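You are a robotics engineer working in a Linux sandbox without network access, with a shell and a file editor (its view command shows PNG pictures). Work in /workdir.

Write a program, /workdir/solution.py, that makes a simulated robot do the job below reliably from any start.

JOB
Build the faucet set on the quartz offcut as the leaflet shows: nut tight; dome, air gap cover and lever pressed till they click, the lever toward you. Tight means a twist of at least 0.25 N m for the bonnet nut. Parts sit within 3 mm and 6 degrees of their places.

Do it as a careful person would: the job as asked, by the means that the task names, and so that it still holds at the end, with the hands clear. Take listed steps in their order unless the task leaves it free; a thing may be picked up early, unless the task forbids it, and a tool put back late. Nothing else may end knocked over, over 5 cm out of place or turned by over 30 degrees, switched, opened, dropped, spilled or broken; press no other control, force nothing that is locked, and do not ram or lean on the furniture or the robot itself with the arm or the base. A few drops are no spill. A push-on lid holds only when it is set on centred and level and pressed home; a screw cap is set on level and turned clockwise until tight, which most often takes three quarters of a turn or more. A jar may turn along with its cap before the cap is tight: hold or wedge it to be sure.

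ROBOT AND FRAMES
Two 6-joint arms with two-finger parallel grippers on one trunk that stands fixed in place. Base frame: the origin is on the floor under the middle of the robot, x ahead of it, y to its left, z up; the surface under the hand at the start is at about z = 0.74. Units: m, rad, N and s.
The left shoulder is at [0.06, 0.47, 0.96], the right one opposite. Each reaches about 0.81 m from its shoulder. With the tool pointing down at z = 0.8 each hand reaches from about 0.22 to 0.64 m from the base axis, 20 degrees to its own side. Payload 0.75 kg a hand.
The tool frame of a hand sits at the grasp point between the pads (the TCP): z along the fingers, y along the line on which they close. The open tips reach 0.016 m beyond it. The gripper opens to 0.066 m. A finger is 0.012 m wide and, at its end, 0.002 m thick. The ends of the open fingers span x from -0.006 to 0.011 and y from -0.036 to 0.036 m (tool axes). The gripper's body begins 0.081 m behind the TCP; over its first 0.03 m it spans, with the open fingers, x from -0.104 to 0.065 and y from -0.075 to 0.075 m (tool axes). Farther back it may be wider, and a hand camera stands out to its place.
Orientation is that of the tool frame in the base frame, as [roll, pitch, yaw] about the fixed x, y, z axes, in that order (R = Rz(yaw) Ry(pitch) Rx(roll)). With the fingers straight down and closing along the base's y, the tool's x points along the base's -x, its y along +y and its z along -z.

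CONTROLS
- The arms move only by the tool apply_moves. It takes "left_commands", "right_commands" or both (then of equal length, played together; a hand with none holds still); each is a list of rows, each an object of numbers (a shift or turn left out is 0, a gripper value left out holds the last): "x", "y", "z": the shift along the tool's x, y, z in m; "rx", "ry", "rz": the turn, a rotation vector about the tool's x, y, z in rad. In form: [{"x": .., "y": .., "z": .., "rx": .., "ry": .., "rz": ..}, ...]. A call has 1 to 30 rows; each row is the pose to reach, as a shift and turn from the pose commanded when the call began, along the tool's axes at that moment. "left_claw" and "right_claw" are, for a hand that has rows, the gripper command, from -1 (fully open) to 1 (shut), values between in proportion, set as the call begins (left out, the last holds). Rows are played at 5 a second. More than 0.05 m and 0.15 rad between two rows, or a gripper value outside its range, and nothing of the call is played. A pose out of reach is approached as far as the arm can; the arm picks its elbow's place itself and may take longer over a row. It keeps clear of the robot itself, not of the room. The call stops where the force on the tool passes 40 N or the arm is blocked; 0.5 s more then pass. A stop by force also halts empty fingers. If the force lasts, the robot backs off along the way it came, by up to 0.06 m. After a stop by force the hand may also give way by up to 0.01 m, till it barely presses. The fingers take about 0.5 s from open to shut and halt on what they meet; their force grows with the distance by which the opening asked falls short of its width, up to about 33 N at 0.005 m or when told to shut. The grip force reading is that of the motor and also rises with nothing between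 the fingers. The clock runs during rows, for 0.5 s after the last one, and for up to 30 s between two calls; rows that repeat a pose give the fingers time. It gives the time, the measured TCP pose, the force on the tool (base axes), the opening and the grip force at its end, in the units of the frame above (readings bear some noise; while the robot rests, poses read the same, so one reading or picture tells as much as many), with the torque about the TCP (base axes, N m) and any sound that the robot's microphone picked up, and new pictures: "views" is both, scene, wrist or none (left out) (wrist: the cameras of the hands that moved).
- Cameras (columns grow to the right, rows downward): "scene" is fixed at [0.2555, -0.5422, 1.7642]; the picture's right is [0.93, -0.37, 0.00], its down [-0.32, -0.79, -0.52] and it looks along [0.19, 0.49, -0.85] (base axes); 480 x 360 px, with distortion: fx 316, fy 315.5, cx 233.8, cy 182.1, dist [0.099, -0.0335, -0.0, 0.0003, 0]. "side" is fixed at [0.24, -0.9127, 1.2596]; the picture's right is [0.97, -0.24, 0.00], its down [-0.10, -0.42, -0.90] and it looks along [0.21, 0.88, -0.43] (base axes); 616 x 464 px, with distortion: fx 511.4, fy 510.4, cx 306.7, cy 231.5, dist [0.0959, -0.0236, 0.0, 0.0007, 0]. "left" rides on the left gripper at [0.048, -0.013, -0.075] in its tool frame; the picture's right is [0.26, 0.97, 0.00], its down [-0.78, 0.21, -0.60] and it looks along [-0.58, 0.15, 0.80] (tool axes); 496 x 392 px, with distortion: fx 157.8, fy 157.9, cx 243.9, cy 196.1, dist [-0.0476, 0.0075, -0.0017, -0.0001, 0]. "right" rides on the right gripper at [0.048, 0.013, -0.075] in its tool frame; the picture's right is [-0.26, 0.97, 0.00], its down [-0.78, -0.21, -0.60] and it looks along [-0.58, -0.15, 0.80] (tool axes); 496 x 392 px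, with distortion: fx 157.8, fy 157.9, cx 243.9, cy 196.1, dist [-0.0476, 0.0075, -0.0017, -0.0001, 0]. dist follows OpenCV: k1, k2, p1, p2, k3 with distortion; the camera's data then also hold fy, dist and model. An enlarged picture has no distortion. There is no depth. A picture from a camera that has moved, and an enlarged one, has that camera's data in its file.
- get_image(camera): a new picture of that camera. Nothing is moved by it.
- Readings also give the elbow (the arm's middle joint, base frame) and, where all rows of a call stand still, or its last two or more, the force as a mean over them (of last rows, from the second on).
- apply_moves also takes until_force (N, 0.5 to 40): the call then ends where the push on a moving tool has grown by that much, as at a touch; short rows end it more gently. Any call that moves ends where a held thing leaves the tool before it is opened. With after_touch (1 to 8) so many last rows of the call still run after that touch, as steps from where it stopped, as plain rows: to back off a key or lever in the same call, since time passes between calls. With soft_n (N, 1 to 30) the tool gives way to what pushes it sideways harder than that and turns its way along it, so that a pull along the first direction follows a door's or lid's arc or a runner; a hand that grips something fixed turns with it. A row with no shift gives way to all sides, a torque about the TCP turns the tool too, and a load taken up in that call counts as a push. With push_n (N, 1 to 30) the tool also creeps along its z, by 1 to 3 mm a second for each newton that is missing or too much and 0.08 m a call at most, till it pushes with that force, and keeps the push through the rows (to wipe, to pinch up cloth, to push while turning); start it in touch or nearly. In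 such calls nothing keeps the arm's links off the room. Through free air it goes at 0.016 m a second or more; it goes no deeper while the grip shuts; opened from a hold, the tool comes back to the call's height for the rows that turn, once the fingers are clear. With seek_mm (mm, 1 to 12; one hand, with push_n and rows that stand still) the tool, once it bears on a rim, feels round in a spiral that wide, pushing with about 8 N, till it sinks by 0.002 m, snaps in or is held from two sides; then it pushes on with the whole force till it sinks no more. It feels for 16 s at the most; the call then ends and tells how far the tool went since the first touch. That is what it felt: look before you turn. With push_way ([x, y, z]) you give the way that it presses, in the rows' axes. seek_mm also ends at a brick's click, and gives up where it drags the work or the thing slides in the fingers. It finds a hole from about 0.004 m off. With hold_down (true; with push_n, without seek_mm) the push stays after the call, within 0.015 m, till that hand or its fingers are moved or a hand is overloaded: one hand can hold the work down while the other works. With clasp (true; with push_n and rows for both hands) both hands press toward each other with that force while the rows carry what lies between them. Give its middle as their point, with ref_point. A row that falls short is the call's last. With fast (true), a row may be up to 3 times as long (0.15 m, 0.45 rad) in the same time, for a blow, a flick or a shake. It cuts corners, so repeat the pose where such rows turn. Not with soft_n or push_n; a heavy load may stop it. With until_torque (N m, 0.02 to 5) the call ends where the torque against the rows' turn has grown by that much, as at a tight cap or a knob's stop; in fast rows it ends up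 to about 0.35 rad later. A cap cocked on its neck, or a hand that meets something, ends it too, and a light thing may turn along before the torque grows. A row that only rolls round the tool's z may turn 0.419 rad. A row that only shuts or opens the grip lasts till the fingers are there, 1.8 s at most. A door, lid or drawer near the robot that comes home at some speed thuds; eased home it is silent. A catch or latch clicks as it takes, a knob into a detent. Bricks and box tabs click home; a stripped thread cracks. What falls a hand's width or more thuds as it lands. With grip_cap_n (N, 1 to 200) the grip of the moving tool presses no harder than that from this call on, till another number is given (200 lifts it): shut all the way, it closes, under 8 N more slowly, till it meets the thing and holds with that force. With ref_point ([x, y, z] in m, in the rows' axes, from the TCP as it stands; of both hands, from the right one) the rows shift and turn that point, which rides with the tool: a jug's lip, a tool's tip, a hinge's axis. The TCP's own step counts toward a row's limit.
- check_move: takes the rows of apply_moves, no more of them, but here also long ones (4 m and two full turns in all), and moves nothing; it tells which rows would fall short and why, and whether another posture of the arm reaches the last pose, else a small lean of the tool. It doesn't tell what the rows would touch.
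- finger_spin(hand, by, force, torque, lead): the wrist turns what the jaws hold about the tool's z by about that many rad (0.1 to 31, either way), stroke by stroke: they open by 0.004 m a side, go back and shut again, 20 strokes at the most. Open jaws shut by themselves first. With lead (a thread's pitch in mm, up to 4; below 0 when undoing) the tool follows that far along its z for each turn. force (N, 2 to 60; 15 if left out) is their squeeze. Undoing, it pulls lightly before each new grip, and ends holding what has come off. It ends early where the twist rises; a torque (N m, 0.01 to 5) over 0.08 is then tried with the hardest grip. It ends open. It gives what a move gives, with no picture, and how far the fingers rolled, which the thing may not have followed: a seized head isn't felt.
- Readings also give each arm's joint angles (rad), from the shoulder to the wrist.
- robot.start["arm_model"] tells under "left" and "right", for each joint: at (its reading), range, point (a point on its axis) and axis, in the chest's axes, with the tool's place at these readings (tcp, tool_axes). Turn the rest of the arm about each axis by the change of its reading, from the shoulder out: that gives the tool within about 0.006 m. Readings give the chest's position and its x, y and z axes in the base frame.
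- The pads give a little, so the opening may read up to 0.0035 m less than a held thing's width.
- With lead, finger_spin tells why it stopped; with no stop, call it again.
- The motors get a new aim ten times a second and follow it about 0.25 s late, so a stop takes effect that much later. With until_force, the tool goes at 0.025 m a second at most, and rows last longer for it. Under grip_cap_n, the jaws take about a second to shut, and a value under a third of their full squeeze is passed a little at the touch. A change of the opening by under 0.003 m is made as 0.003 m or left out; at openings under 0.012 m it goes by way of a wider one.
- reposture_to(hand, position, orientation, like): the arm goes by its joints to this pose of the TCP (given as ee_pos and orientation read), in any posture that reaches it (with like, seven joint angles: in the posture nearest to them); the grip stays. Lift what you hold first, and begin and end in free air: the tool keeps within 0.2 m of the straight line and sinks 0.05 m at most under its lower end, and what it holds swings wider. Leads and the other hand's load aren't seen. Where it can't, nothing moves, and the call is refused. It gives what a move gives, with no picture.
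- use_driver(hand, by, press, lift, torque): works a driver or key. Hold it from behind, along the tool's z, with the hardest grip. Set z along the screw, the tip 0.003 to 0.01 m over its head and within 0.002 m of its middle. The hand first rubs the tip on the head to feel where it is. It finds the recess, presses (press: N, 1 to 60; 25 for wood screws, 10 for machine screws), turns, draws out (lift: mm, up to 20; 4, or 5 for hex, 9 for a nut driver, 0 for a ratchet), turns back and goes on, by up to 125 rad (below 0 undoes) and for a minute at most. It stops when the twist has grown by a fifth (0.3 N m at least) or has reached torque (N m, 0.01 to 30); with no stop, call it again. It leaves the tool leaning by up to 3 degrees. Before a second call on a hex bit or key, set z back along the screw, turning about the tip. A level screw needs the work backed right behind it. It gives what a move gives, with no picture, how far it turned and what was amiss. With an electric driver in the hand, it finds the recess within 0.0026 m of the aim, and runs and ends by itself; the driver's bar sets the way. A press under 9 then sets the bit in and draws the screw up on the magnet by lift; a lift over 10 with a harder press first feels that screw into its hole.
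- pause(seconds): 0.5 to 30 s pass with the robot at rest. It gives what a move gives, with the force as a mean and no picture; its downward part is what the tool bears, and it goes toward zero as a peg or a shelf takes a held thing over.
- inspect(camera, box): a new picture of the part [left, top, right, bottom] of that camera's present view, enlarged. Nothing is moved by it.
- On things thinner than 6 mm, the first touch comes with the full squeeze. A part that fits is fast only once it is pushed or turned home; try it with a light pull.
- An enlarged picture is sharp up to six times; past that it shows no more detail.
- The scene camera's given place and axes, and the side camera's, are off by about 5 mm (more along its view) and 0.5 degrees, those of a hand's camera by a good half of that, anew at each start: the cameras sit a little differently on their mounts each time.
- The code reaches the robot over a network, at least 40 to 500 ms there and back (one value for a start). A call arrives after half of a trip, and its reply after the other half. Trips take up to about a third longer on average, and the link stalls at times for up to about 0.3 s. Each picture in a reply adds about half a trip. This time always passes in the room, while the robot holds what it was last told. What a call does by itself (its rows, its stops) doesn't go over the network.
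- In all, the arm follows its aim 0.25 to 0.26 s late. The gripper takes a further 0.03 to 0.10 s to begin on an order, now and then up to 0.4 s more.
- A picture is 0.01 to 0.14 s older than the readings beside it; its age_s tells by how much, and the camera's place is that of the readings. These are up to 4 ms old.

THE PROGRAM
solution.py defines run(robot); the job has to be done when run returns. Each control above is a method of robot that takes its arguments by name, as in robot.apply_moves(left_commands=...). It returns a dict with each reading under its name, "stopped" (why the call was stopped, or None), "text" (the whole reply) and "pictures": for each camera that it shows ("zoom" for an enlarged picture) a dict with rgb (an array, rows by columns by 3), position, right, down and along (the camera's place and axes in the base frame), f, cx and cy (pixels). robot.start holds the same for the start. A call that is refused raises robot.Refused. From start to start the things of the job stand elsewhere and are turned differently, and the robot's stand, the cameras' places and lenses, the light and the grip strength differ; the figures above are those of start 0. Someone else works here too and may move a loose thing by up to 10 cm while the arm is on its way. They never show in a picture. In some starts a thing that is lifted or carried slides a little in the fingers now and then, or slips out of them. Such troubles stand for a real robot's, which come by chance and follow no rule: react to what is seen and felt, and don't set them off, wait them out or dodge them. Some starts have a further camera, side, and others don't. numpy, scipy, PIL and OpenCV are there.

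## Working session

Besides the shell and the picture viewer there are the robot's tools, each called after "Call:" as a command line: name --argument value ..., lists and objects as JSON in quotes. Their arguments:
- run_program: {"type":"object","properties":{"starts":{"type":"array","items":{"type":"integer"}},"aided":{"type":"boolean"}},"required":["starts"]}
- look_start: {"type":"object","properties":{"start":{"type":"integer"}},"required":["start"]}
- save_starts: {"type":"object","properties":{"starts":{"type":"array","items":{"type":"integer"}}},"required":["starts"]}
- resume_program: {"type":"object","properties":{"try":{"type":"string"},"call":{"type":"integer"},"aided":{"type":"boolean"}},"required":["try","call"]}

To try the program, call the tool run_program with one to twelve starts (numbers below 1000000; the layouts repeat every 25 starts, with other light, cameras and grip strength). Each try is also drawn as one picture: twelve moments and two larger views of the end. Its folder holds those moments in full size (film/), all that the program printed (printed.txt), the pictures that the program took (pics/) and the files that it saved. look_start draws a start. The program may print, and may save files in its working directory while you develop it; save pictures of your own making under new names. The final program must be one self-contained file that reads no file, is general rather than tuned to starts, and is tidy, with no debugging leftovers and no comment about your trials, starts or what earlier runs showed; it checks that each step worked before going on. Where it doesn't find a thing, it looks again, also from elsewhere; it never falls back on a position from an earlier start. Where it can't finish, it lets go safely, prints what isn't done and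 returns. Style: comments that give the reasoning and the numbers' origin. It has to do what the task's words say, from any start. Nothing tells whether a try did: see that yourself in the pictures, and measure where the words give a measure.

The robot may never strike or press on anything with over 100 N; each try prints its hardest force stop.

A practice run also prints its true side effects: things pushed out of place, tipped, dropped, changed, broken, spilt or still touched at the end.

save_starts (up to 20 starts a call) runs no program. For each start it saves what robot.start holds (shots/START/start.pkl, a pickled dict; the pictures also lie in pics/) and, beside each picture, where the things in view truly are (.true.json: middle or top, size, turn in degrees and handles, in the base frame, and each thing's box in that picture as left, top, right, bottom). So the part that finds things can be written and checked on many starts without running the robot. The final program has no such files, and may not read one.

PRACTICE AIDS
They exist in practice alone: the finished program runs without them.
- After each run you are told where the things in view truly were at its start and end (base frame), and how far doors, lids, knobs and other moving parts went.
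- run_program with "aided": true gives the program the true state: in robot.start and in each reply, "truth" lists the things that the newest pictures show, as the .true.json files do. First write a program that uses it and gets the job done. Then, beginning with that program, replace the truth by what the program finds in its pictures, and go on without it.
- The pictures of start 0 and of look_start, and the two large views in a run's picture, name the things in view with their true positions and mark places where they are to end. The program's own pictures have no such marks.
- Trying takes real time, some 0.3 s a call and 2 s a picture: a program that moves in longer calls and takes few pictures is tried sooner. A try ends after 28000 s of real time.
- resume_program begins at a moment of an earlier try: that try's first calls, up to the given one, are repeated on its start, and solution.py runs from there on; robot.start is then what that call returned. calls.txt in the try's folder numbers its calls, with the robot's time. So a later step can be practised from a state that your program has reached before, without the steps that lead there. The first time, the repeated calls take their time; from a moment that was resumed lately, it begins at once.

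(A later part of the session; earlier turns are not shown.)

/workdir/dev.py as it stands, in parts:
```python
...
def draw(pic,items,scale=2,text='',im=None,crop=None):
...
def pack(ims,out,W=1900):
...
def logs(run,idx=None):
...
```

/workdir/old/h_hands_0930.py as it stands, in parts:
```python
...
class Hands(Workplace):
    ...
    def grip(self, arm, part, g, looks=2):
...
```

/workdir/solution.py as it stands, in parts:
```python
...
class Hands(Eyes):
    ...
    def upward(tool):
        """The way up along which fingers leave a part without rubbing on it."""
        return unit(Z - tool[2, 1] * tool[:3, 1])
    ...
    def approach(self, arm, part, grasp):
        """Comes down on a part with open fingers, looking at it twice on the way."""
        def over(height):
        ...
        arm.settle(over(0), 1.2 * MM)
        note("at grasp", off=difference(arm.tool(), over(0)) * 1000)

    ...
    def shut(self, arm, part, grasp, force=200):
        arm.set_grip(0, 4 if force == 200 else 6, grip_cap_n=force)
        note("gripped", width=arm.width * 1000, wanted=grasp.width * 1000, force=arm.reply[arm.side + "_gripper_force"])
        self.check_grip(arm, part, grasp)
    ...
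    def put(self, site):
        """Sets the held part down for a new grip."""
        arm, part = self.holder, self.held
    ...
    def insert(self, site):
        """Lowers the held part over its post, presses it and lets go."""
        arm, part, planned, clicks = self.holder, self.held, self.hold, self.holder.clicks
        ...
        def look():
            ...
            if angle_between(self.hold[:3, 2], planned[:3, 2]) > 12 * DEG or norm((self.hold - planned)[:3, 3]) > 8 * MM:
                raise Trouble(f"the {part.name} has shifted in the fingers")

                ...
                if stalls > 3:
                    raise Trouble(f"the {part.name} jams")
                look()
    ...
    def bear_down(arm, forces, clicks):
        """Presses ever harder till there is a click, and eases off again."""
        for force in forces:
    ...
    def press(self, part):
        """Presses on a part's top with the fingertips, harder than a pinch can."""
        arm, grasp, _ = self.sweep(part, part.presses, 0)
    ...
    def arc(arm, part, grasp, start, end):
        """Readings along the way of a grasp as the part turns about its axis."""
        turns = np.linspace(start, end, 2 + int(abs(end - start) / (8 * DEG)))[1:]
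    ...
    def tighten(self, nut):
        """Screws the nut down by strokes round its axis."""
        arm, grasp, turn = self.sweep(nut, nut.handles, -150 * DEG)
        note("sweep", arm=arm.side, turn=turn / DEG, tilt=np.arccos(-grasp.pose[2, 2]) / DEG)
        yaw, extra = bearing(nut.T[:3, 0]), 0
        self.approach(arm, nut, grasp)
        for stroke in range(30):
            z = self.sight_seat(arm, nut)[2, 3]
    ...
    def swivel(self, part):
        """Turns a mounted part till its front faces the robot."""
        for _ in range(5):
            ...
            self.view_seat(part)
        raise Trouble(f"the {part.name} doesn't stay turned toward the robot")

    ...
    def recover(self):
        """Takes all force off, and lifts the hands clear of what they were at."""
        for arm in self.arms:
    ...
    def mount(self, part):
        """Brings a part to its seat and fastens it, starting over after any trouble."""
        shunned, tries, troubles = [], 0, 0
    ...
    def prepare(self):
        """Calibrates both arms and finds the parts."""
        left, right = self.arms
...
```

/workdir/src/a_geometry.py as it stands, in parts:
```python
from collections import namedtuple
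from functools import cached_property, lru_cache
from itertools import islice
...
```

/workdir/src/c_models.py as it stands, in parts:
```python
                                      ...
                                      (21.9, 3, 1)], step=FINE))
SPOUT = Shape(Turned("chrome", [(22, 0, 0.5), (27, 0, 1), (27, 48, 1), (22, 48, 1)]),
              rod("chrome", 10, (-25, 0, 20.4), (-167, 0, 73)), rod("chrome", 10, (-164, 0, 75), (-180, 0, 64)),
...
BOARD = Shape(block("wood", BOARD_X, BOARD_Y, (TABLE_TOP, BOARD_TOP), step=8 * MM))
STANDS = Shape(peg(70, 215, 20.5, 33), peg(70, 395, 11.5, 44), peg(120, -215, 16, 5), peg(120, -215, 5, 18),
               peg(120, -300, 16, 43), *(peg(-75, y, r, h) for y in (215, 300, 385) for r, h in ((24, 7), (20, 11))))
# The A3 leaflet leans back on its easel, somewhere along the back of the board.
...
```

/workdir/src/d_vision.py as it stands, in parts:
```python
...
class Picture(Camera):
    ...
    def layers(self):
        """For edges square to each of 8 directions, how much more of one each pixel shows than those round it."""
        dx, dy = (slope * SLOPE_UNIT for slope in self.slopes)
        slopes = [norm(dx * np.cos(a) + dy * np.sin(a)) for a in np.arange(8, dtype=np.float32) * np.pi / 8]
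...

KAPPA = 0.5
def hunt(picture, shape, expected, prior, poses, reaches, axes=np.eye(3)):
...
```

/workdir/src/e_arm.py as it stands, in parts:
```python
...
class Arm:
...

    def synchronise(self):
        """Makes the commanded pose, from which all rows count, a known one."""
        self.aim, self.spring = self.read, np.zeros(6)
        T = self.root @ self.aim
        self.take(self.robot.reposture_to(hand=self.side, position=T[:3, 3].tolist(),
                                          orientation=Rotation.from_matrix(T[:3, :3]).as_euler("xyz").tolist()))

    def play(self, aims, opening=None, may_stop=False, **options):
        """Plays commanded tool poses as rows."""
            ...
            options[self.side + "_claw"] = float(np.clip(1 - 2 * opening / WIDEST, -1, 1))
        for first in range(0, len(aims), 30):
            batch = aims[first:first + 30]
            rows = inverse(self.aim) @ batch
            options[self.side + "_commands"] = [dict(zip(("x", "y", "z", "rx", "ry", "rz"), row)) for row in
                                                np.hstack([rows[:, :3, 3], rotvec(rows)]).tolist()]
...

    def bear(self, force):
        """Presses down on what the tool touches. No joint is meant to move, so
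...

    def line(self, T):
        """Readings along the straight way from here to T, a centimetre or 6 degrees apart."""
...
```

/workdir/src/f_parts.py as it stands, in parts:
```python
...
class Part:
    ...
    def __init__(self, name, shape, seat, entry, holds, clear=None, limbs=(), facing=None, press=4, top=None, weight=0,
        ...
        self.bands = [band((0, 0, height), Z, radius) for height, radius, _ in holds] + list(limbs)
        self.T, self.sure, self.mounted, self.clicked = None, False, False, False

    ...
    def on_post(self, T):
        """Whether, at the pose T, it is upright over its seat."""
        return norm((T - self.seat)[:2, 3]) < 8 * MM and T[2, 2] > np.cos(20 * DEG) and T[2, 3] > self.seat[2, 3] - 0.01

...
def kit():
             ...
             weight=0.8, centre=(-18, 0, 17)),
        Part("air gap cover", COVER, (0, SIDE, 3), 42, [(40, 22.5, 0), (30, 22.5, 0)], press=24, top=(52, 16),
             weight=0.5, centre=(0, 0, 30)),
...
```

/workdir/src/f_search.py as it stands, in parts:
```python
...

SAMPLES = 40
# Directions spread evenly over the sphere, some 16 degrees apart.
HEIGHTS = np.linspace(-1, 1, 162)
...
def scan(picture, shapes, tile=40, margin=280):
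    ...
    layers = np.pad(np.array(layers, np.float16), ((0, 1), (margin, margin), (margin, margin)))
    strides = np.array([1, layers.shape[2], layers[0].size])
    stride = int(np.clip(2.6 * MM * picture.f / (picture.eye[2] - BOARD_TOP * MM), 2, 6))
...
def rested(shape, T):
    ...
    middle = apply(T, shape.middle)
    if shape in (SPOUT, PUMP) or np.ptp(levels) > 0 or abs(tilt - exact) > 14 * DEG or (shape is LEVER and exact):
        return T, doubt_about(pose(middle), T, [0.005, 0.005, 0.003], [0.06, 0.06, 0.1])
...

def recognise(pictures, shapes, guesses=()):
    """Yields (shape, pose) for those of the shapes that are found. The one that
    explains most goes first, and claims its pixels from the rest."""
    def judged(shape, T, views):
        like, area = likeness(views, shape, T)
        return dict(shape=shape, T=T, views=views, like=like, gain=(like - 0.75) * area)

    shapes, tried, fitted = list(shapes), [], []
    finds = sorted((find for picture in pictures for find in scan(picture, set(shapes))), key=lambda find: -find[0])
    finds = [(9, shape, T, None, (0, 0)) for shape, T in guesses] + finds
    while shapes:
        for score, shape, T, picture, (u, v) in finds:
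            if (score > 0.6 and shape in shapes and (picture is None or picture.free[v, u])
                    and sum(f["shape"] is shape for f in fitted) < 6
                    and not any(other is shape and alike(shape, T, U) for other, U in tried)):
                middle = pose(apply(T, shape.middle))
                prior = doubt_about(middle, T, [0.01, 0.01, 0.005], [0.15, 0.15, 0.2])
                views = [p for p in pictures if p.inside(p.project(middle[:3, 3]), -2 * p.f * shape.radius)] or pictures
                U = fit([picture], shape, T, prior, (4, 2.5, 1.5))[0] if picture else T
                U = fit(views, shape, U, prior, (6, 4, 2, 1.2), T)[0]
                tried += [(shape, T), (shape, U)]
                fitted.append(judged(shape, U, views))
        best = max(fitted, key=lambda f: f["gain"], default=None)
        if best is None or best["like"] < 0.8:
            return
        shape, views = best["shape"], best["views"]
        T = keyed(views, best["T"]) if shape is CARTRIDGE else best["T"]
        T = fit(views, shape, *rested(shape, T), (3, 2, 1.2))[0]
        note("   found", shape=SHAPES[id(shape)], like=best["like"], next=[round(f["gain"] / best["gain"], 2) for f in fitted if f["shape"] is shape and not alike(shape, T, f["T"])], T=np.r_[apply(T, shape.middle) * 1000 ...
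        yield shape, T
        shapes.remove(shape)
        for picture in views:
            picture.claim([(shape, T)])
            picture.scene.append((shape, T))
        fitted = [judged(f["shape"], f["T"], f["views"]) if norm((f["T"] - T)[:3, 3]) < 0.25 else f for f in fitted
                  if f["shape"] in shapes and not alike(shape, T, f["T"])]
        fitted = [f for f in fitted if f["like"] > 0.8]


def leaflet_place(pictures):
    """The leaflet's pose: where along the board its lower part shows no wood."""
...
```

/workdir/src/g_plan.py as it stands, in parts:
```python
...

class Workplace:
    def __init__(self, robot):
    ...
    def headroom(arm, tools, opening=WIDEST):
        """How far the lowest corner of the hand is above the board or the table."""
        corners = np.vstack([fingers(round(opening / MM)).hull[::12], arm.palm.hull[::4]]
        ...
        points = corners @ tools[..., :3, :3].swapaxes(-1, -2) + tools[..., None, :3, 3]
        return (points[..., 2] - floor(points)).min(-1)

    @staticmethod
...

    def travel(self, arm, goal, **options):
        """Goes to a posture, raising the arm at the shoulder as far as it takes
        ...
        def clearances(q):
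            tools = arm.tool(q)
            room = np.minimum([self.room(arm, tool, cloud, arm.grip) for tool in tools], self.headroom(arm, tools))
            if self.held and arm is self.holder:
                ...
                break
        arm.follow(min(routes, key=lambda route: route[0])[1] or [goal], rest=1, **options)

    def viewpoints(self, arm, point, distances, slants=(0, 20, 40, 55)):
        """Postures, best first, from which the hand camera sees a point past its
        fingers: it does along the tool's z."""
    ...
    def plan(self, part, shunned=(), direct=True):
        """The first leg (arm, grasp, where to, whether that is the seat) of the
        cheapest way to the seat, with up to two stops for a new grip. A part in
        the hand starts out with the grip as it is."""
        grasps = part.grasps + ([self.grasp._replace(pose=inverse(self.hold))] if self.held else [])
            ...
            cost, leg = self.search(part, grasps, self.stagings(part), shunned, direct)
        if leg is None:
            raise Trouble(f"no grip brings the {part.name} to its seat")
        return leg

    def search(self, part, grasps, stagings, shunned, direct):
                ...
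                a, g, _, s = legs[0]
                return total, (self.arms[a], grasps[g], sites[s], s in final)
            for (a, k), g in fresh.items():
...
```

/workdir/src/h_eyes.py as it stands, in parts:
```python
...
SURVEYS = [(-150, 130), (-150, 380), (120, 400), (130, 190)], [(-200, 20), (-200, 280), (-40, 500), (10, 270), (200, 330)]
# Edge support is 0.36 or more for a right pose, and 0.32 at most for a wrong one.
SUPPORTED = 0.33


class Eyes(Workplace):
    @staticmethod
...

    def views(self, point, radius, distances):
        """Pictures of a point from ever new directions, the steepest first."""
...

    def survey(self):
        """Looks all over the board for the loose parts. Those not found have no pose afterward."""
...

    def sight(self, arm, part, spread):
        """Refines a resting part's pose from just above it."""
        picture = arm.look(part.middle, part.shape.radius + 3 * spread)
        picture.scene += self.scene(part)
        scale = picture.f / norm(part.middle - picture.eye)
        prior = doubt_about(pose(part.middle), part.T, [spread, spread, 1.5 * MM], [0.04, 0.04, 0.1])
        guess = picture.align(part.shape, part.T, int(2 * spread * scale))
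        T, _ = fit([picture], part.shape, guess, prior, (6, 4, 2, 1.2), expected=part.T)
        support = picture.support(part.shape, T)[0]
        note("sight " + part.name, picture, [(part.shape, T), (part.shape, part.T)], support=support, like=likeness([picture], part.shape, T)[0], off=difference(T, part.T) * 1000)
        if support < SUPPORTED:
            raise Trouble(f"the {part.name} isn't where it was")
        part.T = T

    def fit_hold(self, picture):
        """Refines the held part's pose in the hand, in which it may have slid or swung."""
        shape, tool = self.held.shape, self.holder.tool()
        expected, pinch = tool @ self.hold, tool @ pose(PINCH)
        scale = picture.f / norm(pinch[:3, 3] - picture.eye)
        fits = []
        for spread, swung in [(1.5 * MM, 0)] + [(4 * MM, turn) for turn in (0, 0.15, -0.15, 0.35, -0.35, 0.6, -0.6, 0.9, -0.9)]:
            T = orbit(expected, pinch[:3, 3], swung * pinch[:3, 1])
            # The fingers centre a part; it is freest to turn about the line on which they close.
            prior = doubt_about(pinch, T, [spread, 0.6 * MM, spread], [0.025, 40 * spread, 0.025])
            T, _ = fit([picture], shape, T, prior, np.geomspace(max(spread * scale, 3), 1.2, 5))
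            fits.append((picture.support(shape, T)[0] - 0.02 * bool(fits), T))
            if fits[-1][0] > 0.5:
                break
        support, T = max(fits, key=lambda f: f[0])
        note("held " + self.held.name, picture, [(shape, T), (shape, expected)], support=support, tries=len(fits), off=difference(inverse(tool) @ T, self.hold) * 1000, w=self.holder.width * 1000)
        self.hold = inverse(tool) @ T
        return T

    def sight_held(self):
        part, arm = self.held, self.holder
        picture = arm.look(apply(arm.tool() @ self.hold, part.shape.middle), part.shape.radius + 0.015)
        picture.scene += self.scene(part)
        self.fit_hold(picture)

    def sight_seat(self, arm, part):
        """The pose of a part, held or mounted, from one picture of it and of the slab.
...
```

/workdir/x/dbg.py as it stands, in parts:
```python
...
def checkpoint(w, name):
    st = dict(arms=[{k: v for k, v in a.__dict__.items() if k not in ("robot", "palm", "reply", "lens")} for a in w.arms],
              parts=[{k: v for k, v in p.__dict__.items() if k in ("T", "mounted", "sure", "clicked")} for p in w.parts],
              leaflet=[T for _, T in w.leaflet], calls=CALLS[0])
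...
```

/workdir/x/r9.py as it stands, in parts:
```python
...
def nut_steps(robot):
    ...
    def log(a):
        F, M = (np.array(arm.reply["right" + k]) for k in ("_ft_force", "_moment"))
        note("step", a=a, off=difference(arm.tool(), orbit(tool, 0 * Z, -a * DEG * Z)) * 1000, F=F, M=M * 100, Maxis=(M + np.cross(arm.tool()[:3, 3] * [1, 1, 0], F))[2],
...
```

```bash
cd /workdir && python3 - <<'E'
from dev import *
L=list(logs('015_start141',[89,86]).values())+list(logs('015_start144',[115,121]).values())
pack([draw(p,p.items[-1:],1.0,p.tag) for p in L]+[draw(p,[],1.0,p.tag) for p in L],'v/a.png',2020)
E
```

```text
(no output)
```

View /workdir/v/a.png

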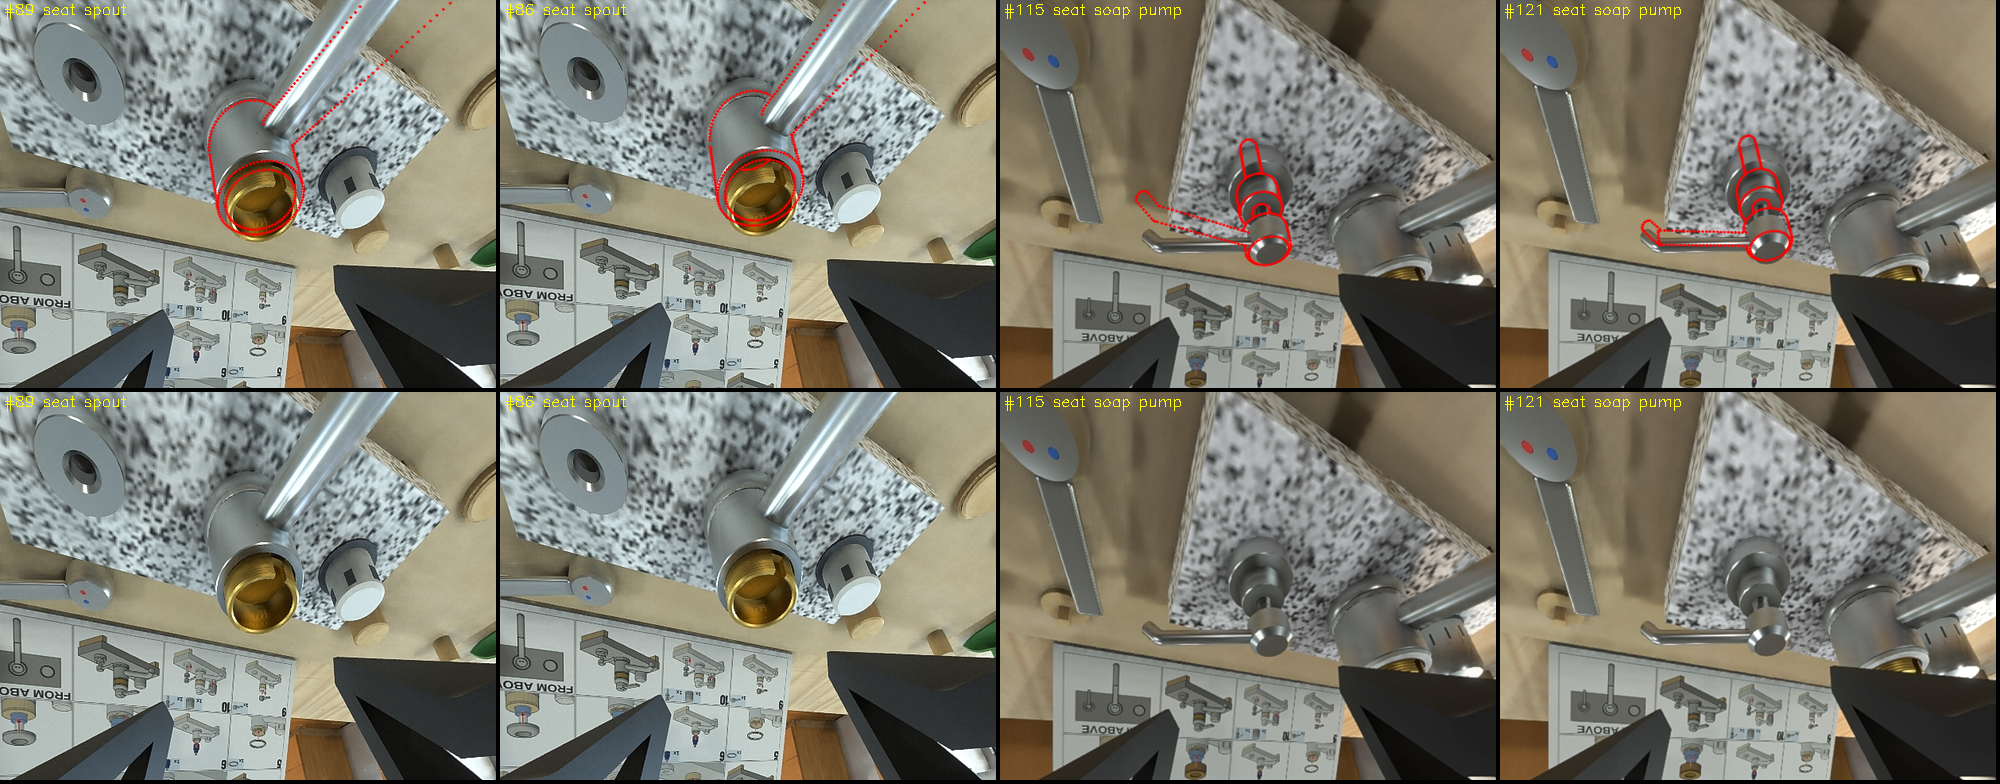

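```bash
cd /workdir && python3 - <<'E'
def sub(f,a,b,n=1):
    s=open(f).read(); assert s.count(a)>=1,(f,a); open(f,'w').write(s.replace(a,b) if n==0 else s.replace(a,b,n))
def cut(f,a,b,new):
    s=open(f).read(); i=s.index(a); j=s.index(b,i) if b else len(s); open(f,'w').write(s[:i]+new+s[j:])

# ---- vision
cut('src/d_vision.py','KAPPA = 0.5',None,'''def hunt(pictures, shape, expected, prior, poses, reaches, axes=np.eye(3), loyalty=0.5):
    """The pose that pictures bear out best, and the evidence for it.

    Each of the poses is tried with all shifts up to the reaches along the
    axes, and the best few tries are fitted. Straying from the expected pose
    costs only a logarithm, times the loyalty: things are mostly where they
    were, but what has slipped may have gone far.
    """
    def square(deviations):
        return np.sum(deviations @ prior * deviations, -1)

    def evidence(poses, shifts):
        return np.array([sum(picture.evidence(shape, T, shifts) for picture in pictures) for T in poses])

    rates = np.vstack([picture.motion(*picture.contour(shape, expected)[:3:2], 0)[:, :3] @ axes for picture in pictures])
    if not len(rates):
        return expected, 0.0
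    # From one shift to the next the contour moves by 2 pixels.
    counts = 1 + 2 * np.ceil(np.sqrt((rates ** 2).mean(0)) * reaches / 2).astype(int)
    shifts = np.stack(np.meshgrid(*map(np.linspace, -np.array(reaches), reaches, counts)), -1).reshape(-1, 3) @ axes.T
    deviations = np.array([difference(T, expected) for T in poses])[:, None] + np.pad(shifts, ((0, 0), (0, 3)))
    scores = evidence(poses, shifts) - loyalty * np.log1p(square(deviations))
    fits = [fit(pictures, shape, expected, prior, (10, 6, 4, 2, 1.2))[0]]
    for _ in range(4):
        i, j = np.unravel_index(scores.argmax(), scores.shape)
        scores[square(deviations - deviations[i, j]) < 3 ** 2] = -np.inf
        fits.append(fit(pictures, shape, moved(poses[i], shifts[j]), prior, (3, 2, 1.2))[0])
    found = evidence(fits, np.zeros((1, 3)))[:, 0]
    best = np.argmax(found - loyalty * np.log1p(square(np.array([difference(T, expected) for T in fits]))))
    return fits[best], found[best]
''')
cut('src/f_search.py','    dx, dy = (slope * SLOPE_UNIT','    strides =','''    layers = np.pad(np.vstack([picture.layers * picture.free, picture.colours]), ((0, 1), (margin, margin), (margin, margin)))
''')
sub('src/c_models.py','''STANDS = Shape(''','''RING_PEGS = np.array([(-75, y, -48) for y in (215, 300, 385)])      # where a ring rests on a peg's shoulder
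STANDS = Shape(''')
sub('src/c_models.py','''*(peg(-75, y, r, h) for y in (215, 300, 385) for r, h''','''*(peg(x, y, r, h) for x, y, _ in RING_PEGS for r, h''')
sub('src/f_search.py','''    if shape in (SPOUT, PUMP) or np.ptp''','''    for place in RING_PEGS * MM:
        if shape in RINGS and tilt < 25 * DEG and norm((middle - place)[:2]) < 8 * MM:
            return pose(np.r_[middle[:2], place[2]]), doubt([0.003, 0.003, 0.0007], 0.015)
    if shape in (SPOUT, PUMP) or np.ptp''')
sub('src/c_models.py','''SPOUT = Shape(''','''RINGS = BASE_RING, BEARING_RING
SPOUT = Shape(''')
cut('src/f_search.py','def recognise(','def leaflet_place','''def recognise(pictures, shapes, guesses=()):
    """Yields (shape, pose) for those of the shapes that are found. The surest
    goes first, and claims its pixels from the rest."""
    def judged(shape, T, views):
        like, area = likeness(views, shape, T)
        return Find(shape, T, views, like, (like - 0.75) * np.sqrt(area))

    def outdone(f):
        # A small part's shape may well match a bit of a larger part.
        return any(g.gain > f.gain and norm(apply(f.T, f.shape.middle) - apply(g.T, g.shape.middle)) < g.shape.radius
                   for g in fitted)

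    shapes, tried, fitted = list(shapes), [], []
    guesses = list(guesses) + [(ring, pose(place * MM)) for ring in RINGS for place in RING_PEGS]
    tries = sorted((t for picture in pictures for t in scan(picture, set(shapes))), key=lambda t: -t[0])
    tries = [(9, shape, T, None, (0, 0)) for shape, T in guesses] + tries
    while shapes:
        for score, shape, T, picture, (u, v) in tries:
            middle = pose(apply(T, shape.middle))
            views = [p for p in pictures if p.inside(p.project(middle[:3, 3]), -2 * p.f * shape.radius)]
            if (score > 0.6 and shape in shapes and views and (picture is None or picture.free[v, u])
                    and sum(f.shape is shape for f in fitted) < 6 + 2 * (shape in RINGS)
                    and not any(other is shape and alike(shape, T, U) for other, U in tried)):
                prior = doubt_about(middle, T, [0.01, 0.01, 0.005], [0.15, 0.15, 0.2])
                U = fit([picture], shape, T, prior, (4, 2.5, 1.5))[0] if picture else T
                U = fit(views, shape, U, prior, (6, 4, 2), T)[0]
                U = fit(views, shape, *rested(shape, U), (3, 2, 1.2))[0]
                tried += [(shape, T), (shape, U)]
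                fitted.append(judged(shape, U, views))
        # Right fits have a likeness of 0.85 to 1.6, and nearly all wrong ones less than 0.8.
        fitted = [f for f in fitted if f.like > 0.8]
        if not fitted:
            return
        shape, T, views, like, gain = max((f for f in fitted if not outdone(f)), key=lambda f: f.like)
        if shape is CARTRIDGE:
            T = fit(views, shape, *rested(shape, keyed(views, T)), (3, 2, 1.2))[0]
        note("   found", shape=SHAPES[id(shape)], like=like, next=[round(f.gain / gain, 2) for f in fitted if f.shape is shape and not alike(shape, T, f.T)], T=np.r_[apply(T, shape.middle) * 1000, np.arccos(T[2, 2]) / DEG, bearing(T[:3, 0]) / DEG])
        yield shape, T
        shapes.remove(shape)
        for picture in views:
            picture.claim([(shape, T)])
            picture.scene.append((shape, T))
        fitted = [judged(*f[:3]) if norm((f.T - T)[:3, 3]) < 0.25 else f for f in fitted
                  if f.shape in shapes and not alike(shape, T, f.T)]


''')
sub('src/f_search.py','SAMPLES = 40\n','''Find = namedtuple("Find", "shape T views like gain")
SAMPLES = 40
''')

# ---- arm
cut('src/e_arm.py','    def synchronise(self):','    def play(','''    def synchronise(self):
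        """Makes the commanded pose, from which all rows count, a known one."""
        aim, T = self.read, self.root @ self.read
        self.take(self.robot.reposture_to(hand=self.side, position=T[:3, 3].tolist(),
                                          orientation=Rotation.from_matrix(T[:3, :3]).as_euler("xyz").tolist()))
        self.aim, self.spring = aim, np.zeros(6)

''')
sub('src/e_arm.py','''        for first in range(0, len(aims), 30):
            batch = aims[first:first + 30]
            rows = inverse(self.aim) @ batch
''','''        while len(aims):
            # A call takes 30 rows, and a rotation vector flips at half a turn.
            rows = inverse(self.aim) @ aims[:30]
            rows = rows[:max(1, np.cumprod(norm(rotvec(rows)) < 2.8).sum())]
            batch, aims = aims[:len(rows)], aims[len(rows):]
''')
cut('src/e_arm.py','    def bear(self, force):','    def line(','''    def bear(self, force=(0, 0, 0), twist=(0, 0, 0), way=0):
        """Bears on what the tool touches with a force and a twist. Only joints
        that are given a way to move are pulled against their friction, which
        counts toward the 40 N stop."""
        self.spring = self.deflection(self.q, force, twist)
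        aim, goal = angles(self.aim), self.q + self.lag(self.q, way) + self.spring
        rows = 2 + int(norm(difference(links(goal)[2], self.aim) * [1, 1, 1, 0.1, 0.1, 0.1]) / 0.012)
        self.play(links(np.vstack([np.linspace(aim, goal, rows)[1:], goal]))[2], may_stop=True)

    def deflection(self, q, force, twist=(0, 0, 0)):
        points, axes, T = links(q)
        return (np.cross(axes, apply(T, PAD) - points) @ (force @ self.base[:3, :3]) + axes @ (twist @ self.base[:3, :3])) / STIFFNESS

''')

# ---- planner
sub('src/g_plan.py','''        """How far the lowest corner of the hand is above the board or the table."""''','''        """How far the hand is above the board or the table, and off the robot's own base."""''')
sub('src/g_plan.py','''        return (points[..., 2] - floor(points)).min(-1)
''','''        # By check_move, the arm keeps the hand beyond x = 0.2 m or above z = 0.85 m.
        x, _, z = np.moveaxis(apply(arm.root @ inverse(arm.base), points), -1, 0)
        return np.minimum(points[..., 2] - floor(points), np.maximum(x - 0.205, z - 0.855)).min(-1)
''')
sub('src/g_plan.py','''        arm.follow(min(routes, key=lambda route: route[0])[1] or [goal], rest=1, **options)
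''','''        arm.follow(min(routes, key=lambda route: route[0])[1] or [goal], rest=1, **options)
        if np.abs(arm.q - goal).max() > 0.1:
            raise Trouble(f"the {arm.side} arm falls short")
''')
sub('src/g_plan.py','def travel(self, arm, goal, **options):','def travel(self, arm, goal, opening=None):')
sub('src/g_plan.py','or [goal], rest=1, **options)','or [goal], rest=1, opening=opening)')
sub('src/g_plan.py','self.room(arm, tool, cloud, arm.grip) for tool','self.room(arm, tool, cloud, max(arm.width, opening or 0)) for tool')

# ---- eyes
f='src/h_eyes.py'
cut(f,'    def views(','    def survey(','''    def views(self, point, radius, distances, slants=(0, 20, 40)):
        """Pictures of a point from ever new directions, the steepest first."""
        for arm in sorted(self.arms, key=lambda arm: norm(arm.base[:3, 3] - point) + 0.08 * arm.parked):
            choices = np.array(list(self.viewpoints(arm, point, distances, slants))).reshape(-1, 6)
            ways = unit(arm.camera(choices)[:, :3, 3] - point)
            merit, novelty = 0.3 * ways[:, 2] - np.linspace(0, 0.1, len(ways)), np.full(len(ways), 0.6)
            while len(ways) and novelty.max() > 0.15:
                k = np.argmax(merit + novelty)
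                self.travel(arm, choices[k], WIDEST)
                yield arm.look(point, radius)
                novelty = np.minimum(novelty, angle_between(ways, ways[k]))

    def identify(self, pictures, sought):
        """Updates the poses of the parts sought from pictures. Returns those not found."""
        if not pictures:
            return sought
        known = [(SLAB, IDENTITY)] + [(p.shape, p.T) for p in self.parts if p.T is not None and p not in sought]
        for picture in pictures:
            picture.scene = picture.scene[:1] + known
            picture.claim(picture.scene)
        if len(self.leaflet) > 1:
            self.leaflet = [(LEAFLET, leaflet_place(pictures))]
        for picture in pictures:
            picture.claim(self.leaflet)
            picture.scene += self.leaflet + [(STANDS, IDENTITY)]
        missing, shapes = list(sought), [p.shape for p in sought]
        # Either kind of ring passes for the other unless both are tried.
        if any(ring in shapes for ring in RINGS):
            shapes += {p.shape for p in self.parts if p.shape in RINGS and p.shape not in shapes and not p.mounted}
        for shape, T in recognise(pictures, shapes, [(p.shape, p.T) for p in sought if p.T is not None]):
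            matches = [p for p in missing if p.shape is shape]
            if matches:
                part = min(matches, key=lambda p: 1 if p.T is None else norm((p.T - T)[:3, 3]))
                part.T, part.sure = T, shape is not CARTRIDGE or key_shown(pictures, T)[1] > 10
                missing.remove(part)
            if not missing:
                break
        for picture in pictures: note("identify", picture, [(p.shape, p.T) for p in sought if p not in missing], missing=[p.name for p in missing])
        return missing

''')
cut(f,'    def sight(self',None,'''    def sight(self, arm, part, spread):
        """Refines a resting part's pose from just above it. Returns how far off it was."""
        middle = part.middle
        picture = arm.look(middle, part.shape.radius + 4 * spread)
        picture.scene += self.scene(part)
        prior = doubt_about(pose(middle), part.T, [spread, spread, 1.5 * MM], [0.03, 0.03, 0.06])
        T, evidence = hunt([picture], part.shape, part.T, prior, orbit(part.T, middle, fanned(0.05, 0.15, 9)[:, None] * Z),
                           (4 * spread, 4 * spread, 1.5 * MM))
        note("sight " + part.name, picture, [(part.shape, T), (part.shape, part.T)], ev=evidence, like=likeness([picture], part.shape, T)[0], off=difference(T, part.T) * 1000)
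        if evidence < PLAIN or likeness([picture], part.shape, T)[0] < 0.65:
            raise Trouble(f"the {part.name} isn't where it was")
        part.T = T
        return norm(part.middle - middle)

    def sight_held(self, picture=None):
        """Refines the held part's pose in the hand, in which it may have slid or swung."""
        part, arm = self.held, self.holder
        self.check_grip(arm, part, self.grasp)
        picture = picture or arm.look(apply(arm.tool() @ self.hold, part.shape.middle), part.shape.radius + 0.015)
        picture.scene += self.scene(part)
        tool = arm.tool()
        expected, pinch = tool @ self.hold, tool @ pose(PINCH)
        # The fingers centre a part; it is freest to turn about the line on which they close.
        prior = doubt_about(pinch, expected, [1.5 * MM, 0.8 * MM, 1.5 * MM], [0.02, 0.03, 0.02])
        poses = orbit(expected, pinch[:3, 3], fanned(0.06, 0.9, 41)[:, None] * tool[:3, 1])
        T, evidence = hunt([picture], part.shape, expected, prior, poses, (10 * MM, 3 * MM, 10 * MM), tool[:3, :3])
        note("held " + part.name, picture, [(part.shape, T), (part.shape, expected)], ev=evidence, off=difference(inverse(tool) @ T, self.hold) * 1000, w=arm.width * 1000)
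        self.hold = inverse(tool) @ T

    @staticmethod
    def check_grip(arm, part, grasp):
        # The pads give by up to 3.5 mm.
        if not -5 * MM < arm.width - grasp.width < 3 * MM:
            raise Trouble(f"the {part.name} isn't properly between the fingers")

    def anchor(self, picture, part, T):
        """Ties a picture of a part at T to the slab in it.

        The slab is loose and may have slid, and the calibration leaves about
        1 mm. So the frame is moved, level, to where the part's seat seems to be.
        """
        built = Assembly(SLAB, [(p.shape, p.T) for p in self.parts if p.mounted and p is not part])
        hand, tool = picture.scene[0]
        picture.scene = [(hand, tool), (part.shape, T)]
        slab, evidence = hunt([picture], built, IDENTITY, doubt([MM, MM, 0.7 * MM], [0.003, 0.003, 0.004]),
                              pose(R=spin(Z, fanned(0.02, 0.15, 9))), (20 * MM, 20 * MM, 0), loyalty=1)
        note("seat " + part.name, picture, [(SLAB, slab), (part.shape, T)], ev=evidence, slab=difference(slab, IDENTITY) * 1000)
        picture.T = inverse(slab) @ picture.T
        picture.scene = [(hand, inverse(slab) @ tool)] + built.members
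        entry = np.r_[part.seat[:2, 3], part.entry]
        level = pose((apply(slab, entry) - entry) * [1, 1, 0]) @ orbit(IDENTITY, entry, rotvec(slab) * Z)
        for arm in self.arms:
            arm.reframe(level)
        for other in self.parts:
            if other.T is not None and not other.on_post(other.T):
                other.T = inverse(level) @ other.T
        return picture

    def sight_entry(self):
        """Looks at the held part and its seat together."""
        part, arm = self.held, self.holder
        picture = arm.look((arm.tool() @ self.hold)[:3, 3], np.clip(2 * part.shape.radius, 0.065, 0.11))
        self.sight_held(picture)
        self.anchor(picture, part, arm.tool() @ self.hold)

    def measure(self, part, pictures=None):
        """Finds how high a part is on its post and how it is turned, from the
        pictures given or from two sides. One that isn't there has no pose afterward."""
        if pictures is None:
            radius = part.shape.radius + 0.04
            pictures = islice(self.views(part.middle, radius, 0.16 + radius * np.array([0.5, 1]), (35, 55)), 2)
        pictures = [self.anchor(picture, part, part.T) for picture in pictures]
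        low, high = part.seat[2, 3] - 0.008, part.entry + 0.005
        turns = bearing(part.T[:3, 0]) + (fanned(0.15, 1.5, 49) if part.facing else np.zeros(1))
        expected = pose(np.r_[part.seat[:2, 3], part.T[2, 3]], spin(Z, bearing(part.T[:3, 0])))
        poses = pose(np.r_[part.seat[:2, 3], (low + high) / 2], spin(Z, turns))
        T, evidence = hunt(pictures, part.shape, expected, doubt([0.7 * MM, 0.7 * MM, 2 * MM], [0.02, 0.02, 0.06]), poses,
                           (0, 0, (high - low) / 2))
        for picture in pictures: note("mounted " + part.name, picture, [(part.shape, T)], ev=evidence, T=difference(T, pose(part.seat[:3, 3] * [1, 1, 0])) * [1000, 1000, 1000, 1 / DEG, 1 / DEG, 1 / DEG])
        if evidence < PLAIN:
            part.T, part.mounted = None, False
            raise Trouble(f"the {part.name} isn't on its post")
        part.T = T
''')
sub(f,'SUPPORTED = 0.33\n','''SUPPORTED = 0.33
# The evidence for a part in view is 3 to 35, and mostly under 2.5 where there is none.
PLAIN = 2.5
''')
sub(f,'''# Edge support is 0.36 or more for a right pose''','''# Edge support is 0.36 or more for a right pose of the slab''')
E
cat > src/i_hands.py <<'E'


# ----------------------------------------------------------------------------
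# Handling the parts
# ----------------------------------------------------------------------------

# The nut sinks 1.5 mm a turn and is home after four turns.
PITCH, NUT_HOME = 1.5 * MM, 68.3 * MM


class Hands(Eyes):
    @staticmethod
    def upward(tool):
        """The way up along which fingers leave a part without rubbing on it."""
        return unit(Z - tool[2, 1] * tool[:3, 1])

    def rise(self, arm, height, **options):
        arm.follow(arm.line(moved(arm.tool(), height * self.upward(arm.tool()))), speed=0.06, rest=1, **options)

    def approach(self, arm, part, grasp):
        """Comes down on a part with open fingers, looking at it twice on the way."""
        def over(height):
            tool = part.T @ grasp.pose
            return moved(tool, height * self.upward(tool))

        top = max(apply(part.T, part.shape.hull)[:, 2].max(), 0, part.clear * part.on_post(part.T))
        self.travel(arm, arm.joints(over(top + 0.03 - over(0)[2, 3])), WIDEST)
        self.sight(arm, part, 4 * MM)
        arm.follow(arm.line(over(0.022)), speed=0.08, opening=grasp.opening, rest=1)
        if self.sight(arm, part, 2.5 * MM) > 9 * MM:
            raise Trouble(f"the {part.name} has been moved")
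        arm.follow(arm.line(over(0.012)), speed=0.05, rest=1)
        arm.follow(arm.line(over(MM)), speed=0.03, rest=1)
        arm.settle(over(0), 1.2 * MM)
        note("at grasp", off=difference(arm.tool(), over(0)) * 1000)
        if norm(difference(arm.tool(), over(0))[:3]) > 5 * MM:
            raise Trouble(f"the hand doesn't get to the {part.name}")

    def shut(self, arm, part, grasp, force=200):
        arm.set_grip(0, 4 if force == 200 else 6, grip_cap_n=force)
        note("gripped", width=arm.width * 1000, wanted=grasp.width * 1000, force=arm.reply[arm.side + "_gripper_force"])
        self.check_grip(arm, part, grasp)

    def pick(self, arm, part, grasp):
        self.approach(arm, part, grasp)
        self.shut(arm, part, grasp)
        self.held, self.hold, self.grasp, self.holder = part, inverse(arm.tool()) @ part.T, grasp, arm
        arm.follow(arm.line(raised(arm.tool(), part.lift)), speed=0.05, rest=1)

    def release(self, rise):
        arm, part = self.holder, self.held
        part.T, self.held = arm.tool() @ self.hold, None
        arm.set_grip(self.grasp.opening, 2)
        self.rise(arm, rise)

    def put(self, site):
        """Sets the held part down for a new grip."""
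        arm, part = self.holder, self.held
        self.travel(arm, arm.joints(raised(site @ inverse(self.hold), 0.03)))
        self.sight_held()
        goal = site @ inverse(self.hold)
        goal = raised(goal, max(-1 * MM, 0.5 * MM - self.headroom(arm, goal, self.grasp.opening)))
        arm.follow(arm.line(raised(goal, 6 * MM)), speed=0.05, rest=1)
        for _ in range(3):
            arm.follow([arm.joints(goal)], speed=0.02, rest=1)
            note("put", off=difference(arm.tool(), goal) * 1000)
            if difference(arm.tool(), goal)[2] < 1.8 * MM:
                break
        self.release(0.04)
        part.T = moved(site, (part.T - site)[:3, 3] * [1, 1, 0])

    def insert(self, site):
        """Lowers the held part over its post, presses it and lets go."""
        arm, part, planned, clicks = self.holder, self.held, self.hold, self.holder.clicks

        def at(z, shift=(0, 0, 0), turn=0):
            return moved(raised(site, z - site[2, 3]), shift, turn * Z) @ inverse(self.hold)

        def height():
            return (arm.tool() @ self.hold)[2, 3]

        def look():
            self.sight_entry()
            if angle_between(self.hold[:3, 2], planned[:3, 2]) > 12 * DEG or norm((self.hold - planned)[:3, 3]) > 8 * MM:
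                raise Trouble(f"the {part.name} has shifted in the fingers")

        self.travel(arm, arm.joints(at(part.clear + 12 * MM)))
        look()
        if part.clear > part.entry:
            arm.settle(at(part.clear + 6 * MM), 2 * MM, 3)
            arm.follow(arm.line(at(part.entry + 8 * MM)), speed=0.04, rest=1)
            look()
        ok = arm.settle(at(part.entry + 5 * MM), 1 * MM, 4)
        note("settled", ok=ok, off=difference(arm.tool(), at(part.entry + 5 * MM)) * 1000)

        # The arm is soft (about 3 mm a newton), so a part that catches is pushed only lightly.
        drop = overreach(inverse(self.hold))
        bottom, entered, stalls = site[2, 3] + drop, part.entry - 8 * MM, 0
        rest = np.linspace(entered, bottom + (MM if drop else -2 * MM), 2 + int((entered - bottom) / 0.012))
        for z in np.r_[part.entry, part.entry - 4 * MM, rest]:
            arm.follow([arm.joints(at(z))], speed=0.03, rest=1)
            note("down", z=z * 1000, off=difference(arm.tool(), at(z)) * 1000, F=np.array(arm.reply[arm.side + "_ft_force"]))
            if z == entered:
                # A part that has caught on one side swings in the fingers instead of stopping them.
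                hold = self.hold
                look()
                self.hold = hold
            while height() > max(z + 3.5 * MM, bottom + 5 * MM):
                stalls += 1
                if stalls > 3:
                    raise Trouble(f"the {part.name} jams")
                look()
                here = height()
                arm.settle(at(here + 3 * MM), 1 * MM, 3)
                # Feels for the way in along a circle, a keyed part turning to and fro as well.
                circle = [at(here - MM, 0.8 * MM * stalls * spin(Z, phase)[0], (part.facing == "keyed") * 3 * DEG * stalls * np.sin(phase))
                          for phase in np.arange(9) * np.pi / 4]
                arm.follow(arm.joints(np.array([at(here - MM)] + circle)), speed=0.02, force=-2 * stalls * Z)
                arm.follow([arm.joints(at(min(z, height())))], speed=0.03, rest=1)
                note("wiggled", stalls=stalls, before=here * 1000, after=height() * 1000)
        if not drop:
            self.bear_down(arm, np.linspace(0, part.press, 2 + part.press // 7)[1:], clicks)
        part.fast = bool(part.presses) and arm.clicks > clicks
        self.release(max(0.03, part.clear + 0.02 - arm.tool()[2, 3]))

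    @staticmethod
    def bear_down(arm, forces, clicks):
        """Presses ever harder till there is a click, and eases off again."""
        for force in forces:
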